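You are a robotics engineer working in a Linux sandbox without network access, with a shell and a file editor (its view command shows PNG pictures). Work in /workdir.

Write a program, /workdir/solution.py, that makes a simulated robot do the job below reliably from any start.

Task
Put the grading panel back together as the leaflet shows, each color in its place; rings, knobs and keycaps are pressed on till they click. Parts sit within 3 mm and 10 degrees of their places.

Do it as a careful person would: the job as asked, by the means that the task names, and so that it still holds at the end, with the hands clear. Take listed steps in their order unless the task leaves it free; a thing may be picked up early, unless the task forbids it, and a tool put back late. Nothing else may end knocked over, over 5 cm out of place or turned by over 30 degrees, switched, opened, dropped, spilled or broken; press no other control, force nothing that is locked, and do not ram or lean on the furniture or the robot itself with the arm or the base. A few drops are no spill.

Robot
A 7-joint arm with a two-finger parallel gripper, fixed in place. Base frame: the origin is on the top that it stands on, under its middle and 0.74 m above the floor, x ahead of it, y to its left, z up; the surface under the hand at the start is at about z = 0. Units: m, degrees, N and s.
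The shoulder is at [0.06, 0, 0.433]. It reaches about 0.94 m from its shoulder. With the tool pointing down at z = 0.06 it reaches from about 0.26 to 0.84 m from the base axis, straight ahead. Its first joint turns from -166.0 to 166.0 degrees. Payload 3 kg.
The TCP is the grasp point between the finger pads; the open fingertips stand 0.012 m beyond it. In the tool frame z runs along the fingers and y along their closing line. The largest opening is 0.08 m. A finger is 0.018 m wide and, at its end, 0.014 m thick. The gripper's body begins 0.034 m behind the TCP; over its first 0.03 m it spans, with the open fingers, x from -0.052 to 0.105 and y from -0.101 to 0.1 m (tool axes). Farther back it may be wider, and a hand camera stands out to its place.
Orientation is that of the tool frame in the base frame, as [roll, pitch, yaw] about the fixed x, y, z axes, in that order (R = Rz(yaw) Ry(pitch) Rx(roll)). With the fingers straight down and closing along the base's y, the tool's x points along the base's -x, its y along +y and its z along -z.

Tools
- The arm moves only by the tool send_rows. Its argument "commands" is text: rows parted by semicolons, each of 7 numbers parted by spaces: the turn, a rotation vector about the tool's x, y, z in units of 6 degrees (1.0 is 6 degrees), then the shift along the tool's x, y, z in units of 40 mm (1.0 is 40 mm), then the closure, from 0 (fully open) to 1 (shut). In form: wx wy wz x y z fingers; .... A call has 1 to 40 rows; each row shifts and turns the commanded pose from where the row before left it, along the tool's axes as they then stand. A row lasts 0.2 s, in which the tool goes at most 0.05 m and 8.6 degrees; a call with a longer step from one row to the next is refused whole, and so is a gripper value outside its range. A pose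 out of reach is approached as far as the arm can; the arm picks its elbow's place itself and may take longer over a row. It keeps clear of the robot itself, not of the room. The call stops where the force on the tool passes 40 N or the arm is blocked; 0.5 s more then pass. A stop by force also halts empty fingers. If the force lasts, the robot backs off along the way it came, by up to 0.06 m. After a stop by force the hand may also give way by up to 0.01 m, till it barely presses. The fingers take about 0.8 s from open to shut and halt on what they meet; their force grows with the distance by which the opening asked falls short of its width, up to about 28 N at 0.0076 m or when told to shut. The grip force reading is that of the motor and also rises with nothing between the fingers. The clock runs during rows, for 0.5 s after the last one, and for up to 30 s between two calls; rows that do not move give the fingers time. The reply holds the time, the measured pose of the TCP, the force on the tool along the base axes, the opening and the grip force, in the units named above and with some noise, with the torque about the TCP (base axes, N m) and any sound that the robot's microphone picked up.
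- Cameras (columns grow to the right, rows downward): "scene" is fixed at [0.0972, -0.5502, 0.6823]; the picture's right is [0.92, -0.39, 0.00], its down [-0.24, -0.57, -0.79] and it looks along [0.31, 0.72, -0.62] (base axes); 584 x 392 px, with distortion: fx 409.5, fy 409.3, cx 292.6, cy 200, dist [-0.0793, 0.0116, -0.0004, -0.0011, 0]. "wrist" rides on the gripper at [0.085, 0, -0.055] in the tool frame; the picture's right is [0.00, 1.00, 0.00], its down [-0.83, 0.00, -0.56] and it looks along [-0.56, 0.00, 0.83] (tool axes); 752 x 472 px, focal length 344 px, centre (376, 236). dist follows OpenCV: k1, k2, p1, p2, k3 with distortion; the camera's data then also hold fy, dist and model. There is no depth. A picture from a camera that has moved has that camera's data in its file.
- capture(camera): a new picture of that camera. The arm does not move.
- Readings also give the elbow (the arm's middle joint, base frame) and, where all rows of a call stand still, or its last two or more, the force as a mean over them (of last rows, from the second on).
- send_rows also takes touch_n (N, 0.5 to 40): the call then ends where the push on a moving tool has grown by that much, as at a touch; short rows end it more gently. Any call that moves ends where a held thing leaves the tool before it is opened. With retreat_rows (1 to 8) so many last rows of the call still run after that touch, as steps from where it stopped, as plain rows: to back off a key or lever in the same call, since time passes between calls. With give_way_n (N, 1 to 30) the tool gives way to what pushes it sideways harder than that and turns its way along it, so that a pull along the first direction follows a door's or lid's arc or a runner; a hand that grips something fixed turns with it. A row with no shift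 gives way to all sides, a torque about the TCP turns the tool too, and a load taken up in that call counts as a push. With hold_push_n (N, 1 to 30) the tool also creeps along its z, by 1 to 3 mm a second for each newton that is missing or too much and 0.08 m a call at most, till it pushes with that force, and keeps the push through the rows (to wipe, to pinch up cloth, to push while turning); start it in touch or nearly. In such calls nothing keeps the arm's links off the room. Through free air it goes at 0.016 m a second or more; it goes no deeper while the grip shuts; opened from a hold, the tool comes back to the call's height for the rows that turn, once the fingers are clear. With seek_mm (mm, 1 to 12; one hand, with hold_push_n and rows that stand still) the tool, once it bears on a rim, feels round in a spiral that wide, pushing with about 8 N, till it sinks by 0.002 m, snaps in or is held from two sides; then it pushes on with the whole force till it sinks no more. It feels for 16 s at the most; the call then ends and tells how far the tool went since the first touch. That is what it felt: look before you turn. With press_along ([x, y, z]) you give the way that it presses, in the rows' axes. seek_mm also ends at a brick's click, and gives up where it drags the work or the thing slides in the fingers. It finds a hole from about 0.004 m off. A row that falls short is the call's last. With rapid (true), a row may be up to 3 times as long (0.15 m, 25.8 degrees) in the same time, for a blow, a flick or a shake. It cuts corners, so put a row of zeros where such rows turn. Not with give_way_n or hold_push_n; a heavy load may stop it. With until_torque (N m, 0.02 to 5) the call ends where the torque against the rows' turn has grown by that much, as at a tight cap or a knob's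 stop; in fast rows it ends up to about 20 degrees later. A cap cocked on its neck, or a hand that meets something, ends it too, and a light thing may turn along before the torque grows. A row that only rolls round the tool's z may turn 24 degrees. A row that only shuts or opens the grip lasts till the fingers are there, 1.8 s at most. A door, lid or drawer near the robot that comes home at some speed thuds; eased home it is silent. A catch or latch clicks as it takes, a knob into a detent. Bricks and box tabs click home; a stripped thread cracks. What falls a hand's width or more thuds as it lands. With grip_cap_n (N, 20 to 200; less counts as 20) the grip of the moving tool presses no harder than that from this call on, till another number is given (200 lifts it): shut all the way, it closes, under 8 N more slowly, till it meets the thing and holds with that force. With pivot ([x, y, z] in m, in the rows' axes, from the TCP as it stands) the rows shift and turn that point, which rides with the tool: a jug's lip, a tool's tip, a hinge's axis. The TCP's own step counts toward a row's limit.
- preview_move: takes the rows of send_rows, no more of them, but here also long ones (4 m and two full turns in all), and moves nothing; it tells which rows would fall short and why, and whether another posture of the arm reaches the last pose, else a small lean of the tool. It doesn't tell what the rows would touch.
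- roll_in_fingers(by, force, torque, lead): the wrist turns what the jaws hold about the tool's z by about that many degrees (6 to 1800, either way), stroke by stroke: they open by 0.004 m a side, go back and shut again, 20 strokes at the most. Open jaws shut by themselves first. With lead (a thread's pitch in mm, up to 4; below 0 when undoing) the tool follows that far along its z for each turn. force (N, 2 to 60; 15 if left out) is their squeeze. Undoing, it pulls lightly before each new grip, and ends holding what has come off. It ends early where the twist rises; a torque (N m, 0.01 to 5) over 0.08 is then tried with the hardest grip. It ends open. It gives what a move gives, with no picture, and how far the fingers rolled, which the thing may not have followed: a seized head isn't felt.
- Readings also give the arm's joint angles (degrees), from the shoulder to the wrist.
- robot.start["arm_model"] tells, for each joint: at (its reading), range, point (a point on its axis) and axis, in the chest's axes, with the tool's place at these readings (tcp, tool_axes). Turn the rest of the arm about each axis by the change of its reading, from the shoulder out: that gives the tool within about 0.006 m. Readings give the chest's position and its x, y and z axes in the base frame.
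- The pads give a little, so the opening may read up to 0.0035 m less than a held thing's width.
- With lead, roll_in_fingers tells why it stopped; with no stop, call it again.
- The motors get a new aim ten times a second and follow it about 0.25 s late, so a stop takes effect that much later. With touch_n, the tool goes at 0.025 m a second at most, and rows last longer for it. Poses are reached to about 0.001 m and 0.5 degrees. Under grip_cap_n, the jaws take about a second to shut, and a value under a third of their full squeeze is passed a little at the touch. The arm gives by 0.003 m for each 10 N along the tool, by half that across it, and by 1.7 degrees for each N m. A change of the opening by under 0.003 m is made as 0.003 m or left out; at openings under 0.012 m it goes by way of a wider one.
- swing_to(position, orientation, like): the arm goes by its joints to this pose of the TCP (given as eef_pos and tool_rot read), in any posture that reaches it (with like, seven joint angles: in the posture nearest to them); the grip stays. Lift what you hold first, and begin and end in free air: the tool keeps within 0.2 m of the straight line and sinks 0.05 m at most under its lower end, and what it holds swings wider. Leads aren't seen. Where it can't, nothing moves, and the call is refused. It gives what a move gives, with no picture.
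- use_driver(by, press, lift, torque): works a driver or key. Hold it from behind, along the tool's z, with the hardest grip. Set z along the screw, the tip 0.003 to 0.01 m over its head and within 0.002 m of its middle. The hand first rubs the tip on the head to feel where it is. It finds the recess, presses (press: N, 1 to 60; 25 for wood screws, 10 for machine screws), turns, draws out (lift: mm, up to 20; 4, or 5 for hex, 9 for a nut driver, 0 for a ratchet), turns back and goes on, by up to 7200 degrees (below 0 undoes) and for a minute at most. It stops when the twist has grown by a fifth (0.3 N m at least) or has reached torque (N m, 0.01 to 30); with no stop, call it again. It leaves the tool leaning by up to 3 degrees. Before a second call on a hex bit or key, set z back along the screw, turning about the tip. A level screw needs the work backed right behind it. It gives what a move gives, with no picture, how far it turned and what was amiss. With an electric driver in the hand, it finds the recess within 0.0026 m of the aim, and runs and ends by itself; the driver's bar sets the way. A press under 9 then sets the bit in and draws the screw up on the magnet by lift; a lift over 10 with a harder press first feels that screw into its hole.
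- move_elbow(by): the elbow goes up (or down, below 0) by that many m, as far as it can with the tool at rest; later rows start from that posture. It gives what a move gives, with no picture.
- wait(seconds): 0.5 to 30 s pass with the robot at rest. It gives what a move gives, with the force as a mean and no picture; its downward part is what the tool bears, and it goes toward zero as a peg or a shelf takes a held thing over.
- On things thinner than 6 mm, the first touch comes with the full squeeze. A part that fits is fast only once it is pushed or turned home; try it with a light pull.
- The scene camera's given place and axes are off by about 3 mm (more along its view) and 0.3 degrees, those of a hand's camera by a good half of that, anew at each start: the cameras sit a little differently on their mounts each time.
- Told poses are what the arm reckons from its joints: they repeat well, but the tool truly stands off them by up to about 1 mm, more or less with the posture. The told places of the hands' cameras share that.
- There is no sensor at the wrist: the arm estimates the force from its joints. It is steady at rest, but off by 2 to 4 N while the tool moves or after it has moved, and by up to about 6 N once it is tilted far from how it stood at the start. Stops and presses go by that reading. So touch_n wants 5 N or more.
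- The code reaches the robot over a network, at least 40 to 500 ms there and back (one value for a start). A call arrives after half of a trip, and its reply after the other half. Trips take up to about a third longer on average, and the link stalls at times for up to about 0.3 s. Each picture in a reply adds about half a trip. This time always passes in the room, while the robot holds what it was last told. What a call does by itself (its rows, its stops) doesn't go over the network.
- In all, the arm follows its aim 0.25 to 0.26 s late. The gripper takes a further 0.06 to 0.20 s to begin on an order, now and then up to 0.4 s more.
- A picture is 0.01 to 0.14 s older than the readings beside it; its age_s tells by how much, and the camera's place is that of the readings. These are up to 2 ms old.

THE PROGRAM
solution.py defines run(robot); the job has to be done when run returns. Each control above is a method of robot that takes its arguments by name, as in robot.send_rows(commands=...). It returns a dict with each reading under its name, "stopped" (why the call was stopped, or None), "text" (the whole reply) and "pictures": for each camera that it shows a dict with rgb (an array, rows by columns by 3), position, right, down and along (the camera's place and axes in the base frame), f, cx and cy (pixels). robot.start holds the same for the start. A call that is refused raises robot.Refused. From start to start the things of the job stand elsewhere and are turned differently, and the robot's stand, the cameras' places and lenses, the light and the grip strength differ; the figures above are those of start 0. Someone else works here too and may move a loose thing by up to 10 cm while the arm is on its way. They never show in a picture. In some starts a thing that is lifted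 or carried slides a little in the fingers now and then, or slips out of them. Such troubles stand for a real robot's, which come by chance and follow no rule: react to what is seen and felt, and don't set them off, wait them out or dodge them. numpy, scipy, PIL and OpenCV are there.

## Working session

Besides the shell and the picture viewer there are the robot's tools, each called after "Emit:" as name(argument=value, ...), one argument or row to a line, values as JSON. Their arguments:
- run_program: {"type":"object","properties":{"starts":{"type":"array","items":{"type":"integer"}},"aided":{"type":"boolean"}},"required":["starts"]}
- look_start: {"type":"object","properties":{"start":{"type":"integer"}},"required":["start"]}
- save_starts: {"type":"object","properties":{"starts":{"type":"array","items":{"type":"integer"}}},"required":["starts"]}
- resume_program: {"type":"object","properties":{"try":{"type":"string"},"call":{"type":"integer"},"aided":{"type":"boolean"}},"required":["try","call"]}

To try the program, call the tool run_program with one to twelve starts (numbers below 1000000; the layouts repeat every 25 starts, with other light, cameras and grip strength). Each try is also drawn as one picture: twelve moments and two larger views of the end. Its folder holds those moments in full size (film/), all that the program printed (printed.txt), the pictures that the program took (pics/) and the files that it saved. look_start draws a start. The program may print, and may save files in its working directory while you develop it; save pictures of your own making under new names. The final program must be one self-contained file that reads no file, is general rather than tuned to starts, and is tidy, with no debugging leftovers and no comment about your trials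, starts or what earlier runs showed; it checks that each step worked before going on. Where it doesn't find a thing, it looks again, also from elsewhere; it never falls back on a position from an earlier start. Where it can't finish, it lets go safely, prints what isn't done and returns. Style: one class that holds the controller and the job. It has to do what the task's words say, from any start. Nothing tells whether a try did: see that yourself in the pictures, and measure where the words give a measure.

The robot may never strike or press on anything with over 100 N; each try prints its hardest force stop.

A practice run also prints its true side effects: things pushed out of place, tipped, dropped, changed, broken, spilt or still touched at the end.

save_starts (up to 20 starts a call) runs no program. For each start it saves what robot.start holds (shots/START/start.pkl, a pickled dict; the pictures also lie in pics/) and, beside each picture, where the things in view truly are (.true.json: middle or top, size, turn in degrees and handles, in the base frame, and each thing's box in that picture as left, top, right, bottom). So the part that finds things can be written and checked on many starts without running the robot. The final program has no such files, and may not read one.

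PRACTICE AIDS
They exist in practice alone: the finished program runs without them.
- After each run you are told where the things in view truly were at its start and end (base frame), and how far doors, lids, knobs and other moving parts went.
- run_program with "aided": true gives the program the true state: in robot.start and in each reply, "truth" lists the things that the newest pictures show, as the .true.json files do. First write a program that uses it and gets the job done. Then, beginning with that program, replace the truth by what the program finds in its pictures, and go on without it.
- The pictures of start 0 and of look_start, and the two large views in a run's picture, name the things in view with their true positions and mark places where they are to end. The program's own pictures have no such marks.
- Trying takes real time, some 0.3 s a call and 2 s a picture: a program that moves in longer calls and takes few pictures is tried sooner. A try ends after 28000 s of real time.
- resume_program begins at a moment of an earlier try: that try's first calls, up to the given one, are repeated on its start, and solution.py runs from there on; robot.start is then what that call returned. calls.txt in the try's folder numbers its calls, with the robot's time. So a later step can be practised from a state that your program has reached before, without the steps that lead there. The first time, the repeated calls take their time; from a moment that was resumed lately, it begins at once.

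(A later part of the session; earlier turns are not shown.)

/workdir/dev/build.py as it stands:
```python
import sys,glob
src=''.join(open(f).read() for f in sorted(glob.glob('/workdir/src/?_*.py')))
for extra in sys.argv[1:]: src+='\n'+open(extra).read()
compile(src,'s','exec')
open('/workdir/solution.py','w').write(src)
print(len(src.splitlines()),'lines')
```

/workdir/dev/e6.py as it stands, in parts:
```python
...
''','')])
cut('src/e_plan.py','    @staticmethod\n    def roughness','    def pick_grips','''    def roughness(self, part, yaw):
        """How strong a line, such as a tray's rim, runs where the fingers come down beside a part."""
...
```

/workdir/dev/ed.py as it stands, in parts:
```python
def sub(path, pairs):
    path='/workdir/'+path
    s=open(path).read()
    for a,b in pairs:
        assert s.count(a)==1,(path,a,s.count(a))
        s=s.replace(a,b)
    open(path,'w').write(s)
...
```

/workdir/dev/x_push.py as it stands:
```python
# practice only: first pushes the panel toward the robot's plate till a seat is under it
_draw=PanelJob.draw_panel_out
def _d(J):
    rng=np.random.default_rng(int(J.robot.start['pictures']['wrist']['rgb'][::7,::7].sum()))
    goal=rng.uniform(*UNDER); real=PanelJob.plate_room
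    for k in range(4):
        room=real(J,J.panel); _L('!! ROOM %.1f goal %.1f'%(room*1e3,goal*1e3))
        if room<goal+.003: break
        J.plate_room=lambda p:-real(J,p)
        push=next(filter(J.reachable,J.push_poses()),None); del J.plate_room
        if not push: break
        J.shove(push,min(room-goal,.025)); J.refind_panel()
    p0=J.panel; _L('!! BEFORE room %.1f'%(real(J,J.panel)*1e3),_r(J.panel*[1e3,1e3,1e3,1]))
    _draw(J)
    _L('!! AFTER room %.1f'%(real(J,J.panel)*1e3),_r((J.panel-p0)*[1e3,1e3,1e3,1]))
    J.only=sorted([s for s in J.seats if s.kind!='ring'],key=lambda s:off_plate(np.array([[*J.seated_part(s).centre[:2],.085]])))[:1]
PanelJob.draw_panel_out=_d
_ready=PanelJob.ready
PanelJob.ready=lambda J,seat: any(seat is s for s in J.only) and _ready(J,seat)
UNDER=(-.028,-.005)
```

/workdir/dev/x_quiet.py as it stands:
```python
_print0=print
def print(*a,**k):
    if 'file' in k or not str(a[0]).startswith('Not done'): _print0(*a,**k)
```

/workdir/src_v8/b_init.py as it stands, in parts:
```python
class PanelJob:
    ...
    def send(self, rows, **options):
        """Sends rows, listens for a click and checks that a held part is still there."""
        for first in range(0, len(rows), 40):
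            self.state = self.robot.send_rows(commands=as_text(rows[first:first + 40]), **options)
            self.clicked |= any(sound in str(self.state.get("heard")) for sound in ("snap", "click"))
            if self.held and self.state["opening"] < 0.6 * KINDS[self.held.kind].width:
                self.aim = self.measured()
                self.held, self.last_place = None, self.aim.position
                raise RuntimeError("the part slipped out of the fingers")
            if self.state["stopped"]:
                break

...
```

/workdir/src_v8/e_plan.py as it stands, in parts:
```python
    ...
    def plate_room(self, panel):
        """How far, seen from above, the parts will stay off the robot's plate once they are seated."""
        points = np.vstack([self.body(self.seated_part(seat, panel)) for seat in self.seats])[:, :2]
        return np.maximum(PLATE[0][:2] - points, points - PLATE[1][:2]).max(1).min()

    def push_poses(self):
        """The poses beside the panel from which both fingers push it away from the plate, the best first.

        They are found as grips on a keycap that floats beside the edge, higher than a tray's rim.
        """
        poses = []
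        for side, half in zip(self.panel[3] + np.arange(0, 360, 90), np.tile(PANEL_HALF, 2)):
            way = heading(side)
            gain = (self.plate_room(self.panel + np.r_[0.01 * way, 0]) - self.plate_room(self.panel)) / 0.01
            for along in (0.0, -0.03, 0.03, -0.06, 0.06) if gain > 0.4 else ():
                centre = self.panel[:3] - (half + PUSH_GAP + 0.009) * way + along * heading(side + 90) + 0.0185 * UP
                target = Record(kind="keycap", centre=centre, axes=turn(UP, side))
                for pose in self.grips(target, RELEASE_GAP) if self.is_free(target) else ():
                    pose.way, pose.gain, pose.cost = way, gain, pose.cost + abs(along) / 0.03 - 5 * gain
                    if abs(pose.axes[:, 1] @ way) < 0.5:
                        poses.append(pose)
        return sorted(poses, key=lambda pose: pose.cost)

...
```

```bash
cd /workdir; for d in runs/052_*; do echo == $d; grep -E "ROOM|BEFORE|AFTER|PRINT|done|touch_n': 30" $d/log.txt | cut -c1-170 | sed -e 's/send_rows//' | uniq | head -30; done; python3 dev/build.py
```

```text
== runs/052_start569
!! ROOM 11.4 goal -6.0
38  19 {'touch_n': 30} t 70.8 [231.4, 396.9, 33.8] [-179.9, 0.7, -83.0] F [-1.9, 13.4, 0.8] op 0.0251 0.5 J [67, 39, 0, 141, 6, -1, -35]  
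!! ROOM -2.1 goal -6.0
49  12 {'touch_n': 30} t 91.8 [231.9, 392.8, 32.0] [-180.0, 0.5, -82.9] F [-4.2, 10.0, -4.2] op 0.0251 1.0 J [64, 39, 0, 141, -8, -1, -24]  
!! ROOM -3.6 goal -6.0
!! BEFORE room -3.6 [244.3, 295.1, 0.6, 7.0]
60  18 {'touch_n': 30} t 113.0 [284.1, 216.7, 32.0] [179.8, -0.6, -82.7] F [1.8, -15.0, 2.9] op 0.0251 0.5 J [41, 38, 4, 158, 11, -16, -62]  
71  13 {'touch_n': 30} t 135.0 [254.5, 220.7, 30.8] [-179.9, -0.3, -82.3] F [2.7, -14.1, -0.7] op 0.0251 0.5 J [47, 39, 2, 161, 5, -20, -53]  
!! AFTER room 13.8 [-3.5, 24.5, -0.1, 0.7]
   done True
PRINT calls 99 pics 22 real 128 s
== runs/052_start577
!! ROOM 29.4 goal -16.4
35  22 {'touch_n': 30} t 64.7 [200.4, 428.6, 32.9] [-179.7, 0.7, -69.9] F [-6.1, 11.6, 2.4] op 0.0251 0.6 J [66, 40, 1, 137, -20, 1, -22]  
!! ROOM 5.2 goal -16.4
46  21 {'touch_n': 30} t 86.8 [206.7, 408.2, 32.2] [-179.6, 0.5, -69.5] F [-7.6, 13.6, 2.1] op 0.0251 0.2 J [67, 39, 0, 140, -15, -1, -27]  
!! ROOM -0.2 goal -16.4
57  18 {'touch_n': 30} t 108.3 [368.8, 363.1, 32.0] [179.9, 0.5, -159.3] F [12.7, 5.3, -0.5] op 0.0251 0.6 J [52, 41, -1, 133, 9, 4, 21]  
!! ROOM -16.9 goal -16.4
!! BEFORE room -16.9 [223.5, 307.9, 0.1, 200.9]
!! AFTER room -16.9 [0.0, 0.0, 0.0, 0.0]
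PRINT white knob: the seat is out of reach
PRINT calls 104 pics 33 real 146 s
== runs/052_start595
!! ROOM -1.0 goal -23.9
35  21 {'touch_n': 30} t 66.6 [198.9, 395.0, 33.1] [-179.8, 0.6, -74.9] F [-3.8, 14.2, 0.5] op 0.0252 0.6 J [67, 39, -1, 142, -19, -2, -18]  
!! ROOM -22.3 goal -23.9
!! BEFORE room -22.3 [223.5, 298.4, 0.7, 195.2]
46  18 {'touch_n': 30} t 89.4 [273.4, 226.9, 31.2] [179.8, -0.1, -74.7] F [4.3, -12.9, -1.3] op 0.025 0.0 J [43, 38, 4, 158, 9, -17, -67]  
57  18 {'touch_n': 30} t 112.0 [268.8, 243.4, 30.8] [179.7, -0.1, -74.0] F [4.9, -15.3, -1.0] op 0.025 0.2 J [45, 38, 6, 157, 15, -15, -70]  
68  13 {'touch_n': 30} t 133.4 [268.1, 251.3, 31.3] [180.0, -0.4, -73.2] F [6.1, -12.6, -0.3] op 0.0248 0.1 J [49, 38, 3, 156, 9, -15, -63]  
!! AFTER room 11.9 [-11.5, 38.3, 0.4, 1.9]
   done True
PRINT calls 99 pics 19 real 131 s
1444 lines
```

```bash
cd /workdir/dev; cat > e1.py <<'E'
from ed import *
sub('src/e_plan.py',[("np.r_[0.01 * way, 0]) - self.plate_room(self.panel)) / 0.01","np.r_[0.03 * way, 0]) - self.plate_room(self.panel)) / 0.03"),("if gain > 0.4 else","if gain > 0.3 else")])
E
python3 e1.py; cd ..; python3 dev/build.py dev/x_log.py dev/x_quiet.py dev/x_push.py
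```

```text
1547 lines
```

Emit:
run_program(
  starts=[577,552,562],
  aided=true,
)

```text
start 577: the program ran to its end; ended at 220 s after 120 calls; force stops 1, the hardest at 40 N; side effects: none; picture: runs/053_start577/film.png
truly, at the start (base frame, m): grading panel middle [0.227, 0.36, 0.019], turned -160.0 degrees; black trackball middle [0.307, 0.576, 0.022], turned 91.0 degrees; grey trackball middle [0.392, 0.577, 0.022], turned 91.0 degrees; white trackball middle [0.222, 0.574, 0.022], turned 91.0 degrees; trackball ring middle [0.081, 0.599, 0.007], turned -3.0 degrees; trackball ring middle [0.305, 0.676, 0.011], turned 91.0 degrees; trackball ring middle [0.39, 0.677, 0.011], turned 91.0 degrees; red knob middle [0.283, 0.123, 0.014], turned 91.0 degrees; green knob middle [0.286, -0.017, 0.014], turned 91.0 degrees; blue knob middle [0.335, 0.053, 0.014], turned 91.0 degrees; white knob middle [0.235, 0.052, 0.014], turned 91.0 degrees; white knob middle [0.383, 0.124, 0.014], turned 91.0 degrees; yellow keycap middle [0.333, 0.123, 0.012], turned -89.0 degrees; teal keycap middle [0.233, 0.122, 0.012], turned -80.0 degrees; teal keycap middle [0.385, 0.054, 0.012], turned -98.0 degrees; orange keycap middle [0.236, -0.018, 0.012], turned -89.0 degrees
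truly, at the end (base frame, m): grading panel middle [0.208, 0.342, 0.019], turned -159.0 degrees; black trackball middle [0.307, 0.576, 0.022], turned 91.0 degrees; grey trackball middle [0.392, 0.577, 0.022], turned 91.0 degrees; white trackball middle [0.222, 0.574, 0.022], turned 91.0 degrees; trackball ring middle [0.081, 0.599, 0.007], turned -3.0 degrees; trackball ring middle [0.305, 0.676, 0.011], turned 91.0 degrees; trackball ring middle [0.39, 0.677, 0.011], turned 91.0 degrees; red knob middle [0.283, 0.123, 0.014], turned 91.0 degrees; green knob middle [0.286, -0.017, 0.014], turned 91.0 degrees; blue knob middle [0.335, 0.053, 0.014], turned 91.0 degrees; white knob middle [0.235, 0.052, 0.014], turned 91.0 degrees; white knob middle [0.125, 0.238, 0.038], turned 166.0 degrees; yellow keycap middle [0.333, 0.123, 0.012], turned -89.0 degrees; teal keycap middle [0.233, 0.122, 0.012], turned -80.0 degrees; teal keycap middle [0.385, 0.054, 0.012], turned -98.0 degrees; orange keycap middle [0.236, -0.018, 0.012], turned -89.0 degrees
calls 120 pics 21 real 161 s

start 552: the program ran to its end; ended at 247 s after 132 calls; force stops 1, the hardest at 40 N; side effects: none; picture: runs/053_start552/film.png
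truly, at the start (base frame, m): grading panel middle [0.227, 0.36, 0.019], turned -160.0 degrees; black trackball middle [0.306, 0.576, 0.022], turned 91.0 degrees; grey trackball middle [0.391, 0.577, 0.022], turned 91.0 degrees; white trackball middle [0.221, 0.575, 0.022], turned 91.0 degrees; trackball ring middle [0.081, 0.599, 0.007], turned -3.0 degrees; trackball ring middle [0.305, 0.676, 0.011], turned 91.0 degrees; trackball ring middle [0.39, 0.677, 0.011], turned 91.0 degrees; red knob middle [0.283, 0.123, 0.014], turned 91.0 degrees; green knob middle [0.286, -0.017, 0.014], turned 91.0 degrees; blue knob middle [0.335, 0.054, 0.014], turned 91.0 degrees; white knob middle [0.185, 0.051, 0.014], turned 91.0 degrees; white knob middle [0.235, 0.052, 0.014], turned 91.0 degrees; white knob middle [0.383, 0.124, 0.014], turned 91.0 degrees; yellow keycap middle [0.186, -0.019, 0.012], turned -98.0 degrees; yellow keycap middle [0.333, 0.124, 0.012], turned -89.0 degrees; teal keycap middle [0.233, 0.122, 0.012], turned -80.0 degrees
truly, at the end (base frame, m): grading panel middle [0.198, 0.341, 0.019], turned -158.0 degrees; black trackball middle [0.306, 0.576, 0.022], turned 91.0 degrees; grey trackball middle [0.391, 0.577, 0.022], turned 91.0 degrees; white trackball middle [0.221, 0.575, 0.022], turned 91.0 degrees; trackball ring middle [0.081, 0.599, 0.007], turned -3.0 degrees; trackball ring middle [0.305, 0.676, 0.011], turned 91.0 degrees; trackball ring middle [0.39, 0.677, 0.011], turned 91.0 degrees; red knob middle [0.283, 0.123, 0.014], turned 91.0 degrees; green knob middle [0.286, -0.017, 0.014], turned 91.0 degrees; blue knob middle [0.335, 0.054, 0.014], turned 91.0 degrees; white knob middle [0.185, 0.051, 0.014], turned 91.0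 degrees; white knob middle [0.235, 0.052, 0.014], turned 91.0 degrees; white knob middle [0.117, 0.235, 0.038], turned 166.0 degrees; yellow keycap middle [0.186, -0.019, 0.012], turned -98.0 degrees; yellow keycap middle [0.333, 0.124, 0.012], turned -89.0 degrees; teal keycap middle [0.233, 0.122, 0.012], turned -80.0 degrees
calls 132 pics 22 real 177 s

start 562: the program ran to its end; ended at 286 s after 160 calls; force stops 0; side effects: none; picture: runs/053_start562/film.png
truly, at the start (base frame, m): grading panel middle [0.356, -0.011, 0.019], turned 149.0 degrees; black trackball middle [0.551, 0.121, 0.022], turned 45.0 degrees; grey trackball middle [0.611, 0.062, 0.022], turned 45.0 degrees; white trackball middle [0.49, 0.181, 0.022], turned 45.0 degrees; trackball ring middle [0.469, 0.325, 0.007], turned 48.0 degrees; trackball ring middle [0.621, 0.193, 0.011], turned 45.0 degrees; trackball ring middle [0.682, 0.133, 0.011], turned 45.0 degrees; red knob middle [0.242, -0.183, 0.014], turned 41.0 degrees; green knob middle [0.137, -0.275, 0.014], turned 41.0 degrees; blue knob middle [0.222, -0.267, 0.014], turned 41.0 degrees; white knob middle [0.123, -0.154, 0.014], turned 41.0 degrees; white knob middle [0.156, -0.192, 0.014], turned 41.0 degrees; white knob middle [0.308, -0.258, 0.014], turned 41.0 degrees; yellow keycap middle [0.071, -0.2, 0.012], turned -148.0 degrees; yellow keycap middle [0.275, -0.221, 0.012], turned -139.0 degrees; teal keycap middle [0.209, -0.145, 0.012], turned -130.0 degrees
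truly, at the end (base frame, m): grading panel middle [0.291, 0.071, 0.019], turned 151.0 degrees; black trackball middle [0.551, 0.121, 0.022], turned 45.0 degrees; grey trackball middle [0.611, 0.062, 0.022], turned 45.0 degrees; white trackball middle [0.49, 0.181, 0.022], turned 45.0 degrees; trackball ring middle [0.469, 0.325, 0.007], turned 48.0 degrees; trackball ring middle [0.621, 0.193, 0.011], turned 45.0 degrees; trackball ring middle [0.682, 0.133, 0.011], turned 45.0 degrees; red knob middle [0.242, -0.183, 0.014], turned 41.0 degrees; green knob middle [0.137, -0.275, 0.014], turned 41.0 degrees; blue knob middle [0.222, -0.267, 0.014], turned 41.0 degrees; white knob middle [0.123, -0.154, 0.014], turned 41.0 degrees; white knob middle [0.156, -0.192, 0.014], turned 41.0 degrees; white knob middle [0.308, -0.258, 0.014], turned 41.0 degrees; yellow keycap middle [0.071, -0.2, 0.012], turned -148.0 degrees; yellow keycap middle [0.275, -0.221, 0.012], turned -139.0 degrees; teal keycap middle [0.209, -0.145, 0.012], turned -130.0 degrees
calls 160 pics 39 real 207 s
```

```bash
cd /workdir; for d in runs/053_*; do echo == $d; grep -E "BEFORE|AFTER|PRINT|done|touch_n': 30" $d/log.txt | cut -c1-170 | sed -e 's/send_rows//' | uniq | head -30; done; python3 dev/build.py
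```

```text
== runs/053_start552
35  22 {'touch_n': 30} t 67.2 [201.8, 429.9, 33.7] [-179.7, 0.5, -70.0] F [-5.4, 14.0, 0.0] op 0.025 0.1 J [66, 40, 1, 137, -19, 1, -22]  
46  22 {'touch_n': 30} t 90.0 [357.4, 379.7, 33.6] [179.8, 0.5, -160.1] F [12.1, 5.2, 1.4] op 0.025 0.1 J [55, 41, -1, 132, 11, 5, 23]  
57  20 {'touch_n': 30} t 112.8 [184.5, 400.0, 33.1] [179.9, 0.7, -70.1] F [-7.9, 14.6, 1.6] op 0.025 0.1 J [69, 39, 0, 143, -15, -2, -25]  
68  12 {'touch_n': 30} t 133.7 [358.1, 357.0, 31.2] [-179.8, 0.2, -160.0] F [10.0, 2.7, -0.9] op 0.025 0.6 J [54, 41, -1, 134, 11, 3, 21]  
!! BEFORE room -24.4 [212.9, 303.9, 0.4, 200.2]
79  18 {'touch_n': 30} t 155.8 [270.0, 236.5, 31.1] [179.6, -0.4, -69.9] F [5.2, -13.5, 2.6] op 0.0249 0.0 J [46, 38, 3, 158, 9, -15, -69]  
90  18 {'touch_n': 30} t 179.1 [266.0, 251.5, 31.2] [179.9, -0.2, -68.8] F [0.5, -0.1, 0.4] op 0.025 0.1 J [48, 38, 4, 157, 10, -15, -69] stopped in row 18: the 
101  15 {'touch_n': 30} t 201.7 [261.7, 260.2, 31.4] [179.4, -0.3, -68.4] F [3.0, -11.1, -0.6] op 0.0249 0.1 J [50, 38, 3, 156, 9, -13, -67]  
!! AFTER room 7.7 [-14.5, 36.2, 0.3, 1.9]
   done True
PRINT calls 132 pics 22 real 177 s
== runs/053_start562
36  22 {'touch_n': 30} t 70.1 [467.3, -77.1, 32.2] [-179.9, 0.5, 148.6] F [9.8, -6.9, -1.0] op 0.025 0.5 J [-4, 39, 1, 141, 36, -2, -8]  
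47  22 {'touch_n': 30} t 93.6 [446.1, -64.5, 33.0] [-179.9, 0.5, 148.7] F [11.4, -6.4, 1.1] op 0.0252 0.7 J [-8, 38, 1, 147, 9, -6, 14]  
58  21 {'touch_n': 30} t 116.8 [426.3, -50.5, 32.0] [179.7, 0.5, 148.5] F [11.5, -7.9, 0.4] op 0.0252 0.1 J [-8, 38, 2, 151, 8, -9, 16]  
69  21 {'touch_n': 30} t 140.2 [407.3, -38.5, 32.6] [180.0, 0.5, 148.4] F [10.2, -5.1, -0.1] op 0.025 0.1 J [-7, 38, 3, 153, 10, -12, 16]  
!! BEFORE room -15.0 [275.9, 41.3, -0.0, 148.6]
80  18 {'touch_n': 30} t 162.8 [256.9, -45.3, 36.1] [179.2, -37.0, -120.9] F [-10.5, -19.1, 10.6] op 0.025 0.0 J [14, 35, -13, 157, -68, 24, 13]  
91  18 {'touch_n': 30} t 186.6 [262.8, -36.9, 35.6] [179.7, -37.0, -120.2] F [-11.4, -19.5, 11.2] op 0.0248 0.1 J [15, 35, -12, 157, -66, 24, 13]  
102  18 {'touch_n': 30} t 209.0 [266.1, -35.4, 31.6] [179.6, -28.6, -119.6] F [-0.1, -2.2, 1.7] op 0.025 0.0 J [18, 37, -20, 157, -78, 12, 20] stopped in row 14:
113  17 {'touch_n': 30} t 231.7 [268.2, -27.4, 33.1] [179.5, -28.8, -119.4] F [-0.3, -0.3, -1.4] op 0.025 0.1 J [20, 36, -19, 157, -74, 12, 18] stopped in row 15
!! AFTER room 0.9 [15.9, 30.3, 0.1, 2.3]
PRINT white knob: the seat is out of reach
PRINT calls 160 pics 39 real 207 s
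== runs/053_start577
35  22 {'touch_n': 30} t 65.3 [200.1, 428.0, 32.2] [-179.8, 0.8, -70.2] F [-4.3, 13.8, -0.5] op 0.0251 0.2 J [66, 40, 1, 137, -21, 1, -21]  
46  21 {'touch_n': 30} t 87.4 [358.9, 378.7, 32.6] [-180.0, 0.4, -160.2] F [12.6, 4.5, -0.2] op 0.0251 0.3 J [55, 42, -1, 132, 10, 5, 23]  
57  16 {'touch_n': 30} t 108.8 [183.8, 405.5, 32.2] [-179.7, 0.3, -70.0] F [-5.6, 12.0, 0.6] op 0.0251 0.7 J [70, 39, 0, 142, -16, -1, -23]  
!! BEFORE room -17.7 [217.5, 311.5, 0.3, 200.1]
68  18 {'touch_n': 30} t 131.1 [247.6, 227.3, 30.0] [179.9, -0.5, -70.0] F [6.7, -14.4, 2.5] op 0.0248 0.1 J [46, 39, 6, 160, 12, -20, -70]  
79  18 {'touch_n': 30} t 154.1 [270.2, 253.0, 30.9] [179.8, -0.2, -69.9] F [6.5, -11.7, 2.4] op 0.0251 0.1 J [47, 38, 6, 156, 15, -14, -72]  
90  14 {'touch_n': 30} t 175.7 [268.9, 260.1, 29.5] [179.7, -0.2, -69.2] F [0.7, 0.6, 0.2] op 0.0251 0.2 J [49, 38, 3, 155, 9, -13, -67] stopped in row 13: the f
!! AFTER room 9.6 [-11.3, 29.3, -0.0, 1.2]
   done True
PRINT calls 120 pics 21 real 161 s
1444 lines
```

```bash
cd /workdir; python3 dev/build.py; awk 'length>120' solution.py; grep -nE "pickle|truth|_L\(|import os" solution.py; grep -c "^class " solution.py; head -10 solution.py; grep -n "def shove" -A22 solution.py; python3 - <<'E'
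import ast,re
src=open('solution.py').read(); tree=ast.parse(src)
names=[n.name for n in ast.walk(tree) if isinstance(n,ast.FunctionDef)]+[t.id for n in tree.body if isinstance(n,ast.Assign) for t in n.targets]
print('unused:',[n for n in names if len(re.findall(r'\b'+n+r'\b',src))<2])
E
rm -rf src_v9; cp -r src src_v9; cp solution.py dev/solution_v9.py; ls runs | tail -4
```

```text
1444 lines
1
"""Reassembles the grading panel in the order of its leaflet.

The hand camera finds the panel by its print and calibrates itself on it; a panel that
reaches under the robot's stand is slid out a little. Each part is then found by its
outline and colour, gripped (with a leaning hand where the stand or the arm's reach
demand that), set on its seat and pressed till it clicks. A part that has moved or
slipped is looked for again.
Lengths are in m, angles in degrees, forces in N.
"""
from contextlib import suppress
1310:    def shove(self, push, distance):
1311-        """Slides the panel from a pose beside it, rising a little so as not to wedge it against the table."""
1312-        self.closure = 1 - (KINDS["keycap"].width + 2 * RELEASE_GAP) / FULL_OPENING
1313-        if self.move(*self.route(backed(push, HOVER))) and self.move(push, touch_n=10):
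1314-            touch = shifted(push, PUSH_GAP * push.way)
1315-            self.move(touch, shifted(touch, (distance + ARM_GIVE) * push.way + 0.005 * UP), stride=0.002, touch_n=30)
1316-            self.move(shifted(push, 0.005 * UP))
1317-        self.move(backed(push, HOVER))
1318-
1319-    def draw_panel_out(self):
1320-        """Slides the panel a little by its edge if a seat lies under or right beside the robot's plate."""
1321-        start = self.panel
1322-        for _ in range(4):
1323-            room, leeway = self.plate_room(self.panel), 0.04 - np.linalg.norm((self.panel - start)[:2])
1324-            push = room < 0.007 and leeway > 0.003 and next(filter(self.reachable, self.push_poses()), None)
1325-            if not push:
1326-                return
1327-            self.shove(push, min((0.012 - room) / push.gain, leeway, 0.016))
1328-            self.refind_panel()
1329-
1330-    def fetch_stray(self):
1331-        """Picks up a ring that has fallen on or against something, by its level diameter, if there is one."""
1332-        ring = len(self.stray_grips) < 6 and self.find_stray()
unused: ['__init__']
052_start595
053_start552
053_start562
053_start577
```

```bash
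cd /workdir; sed -i 's/rising a little so as not to wedge it against the table\./rising a little so that the fingers do not bear down on it./' src/f_job.py; python3 dev/build.py; awk 'length>120' solution.py; cp src/* src_v9/; cp solution.py dev/solution_v9.py; ls -d runs/*start9?? 2>/dev/null | wc -l
```

```text
1444 lines
0
```

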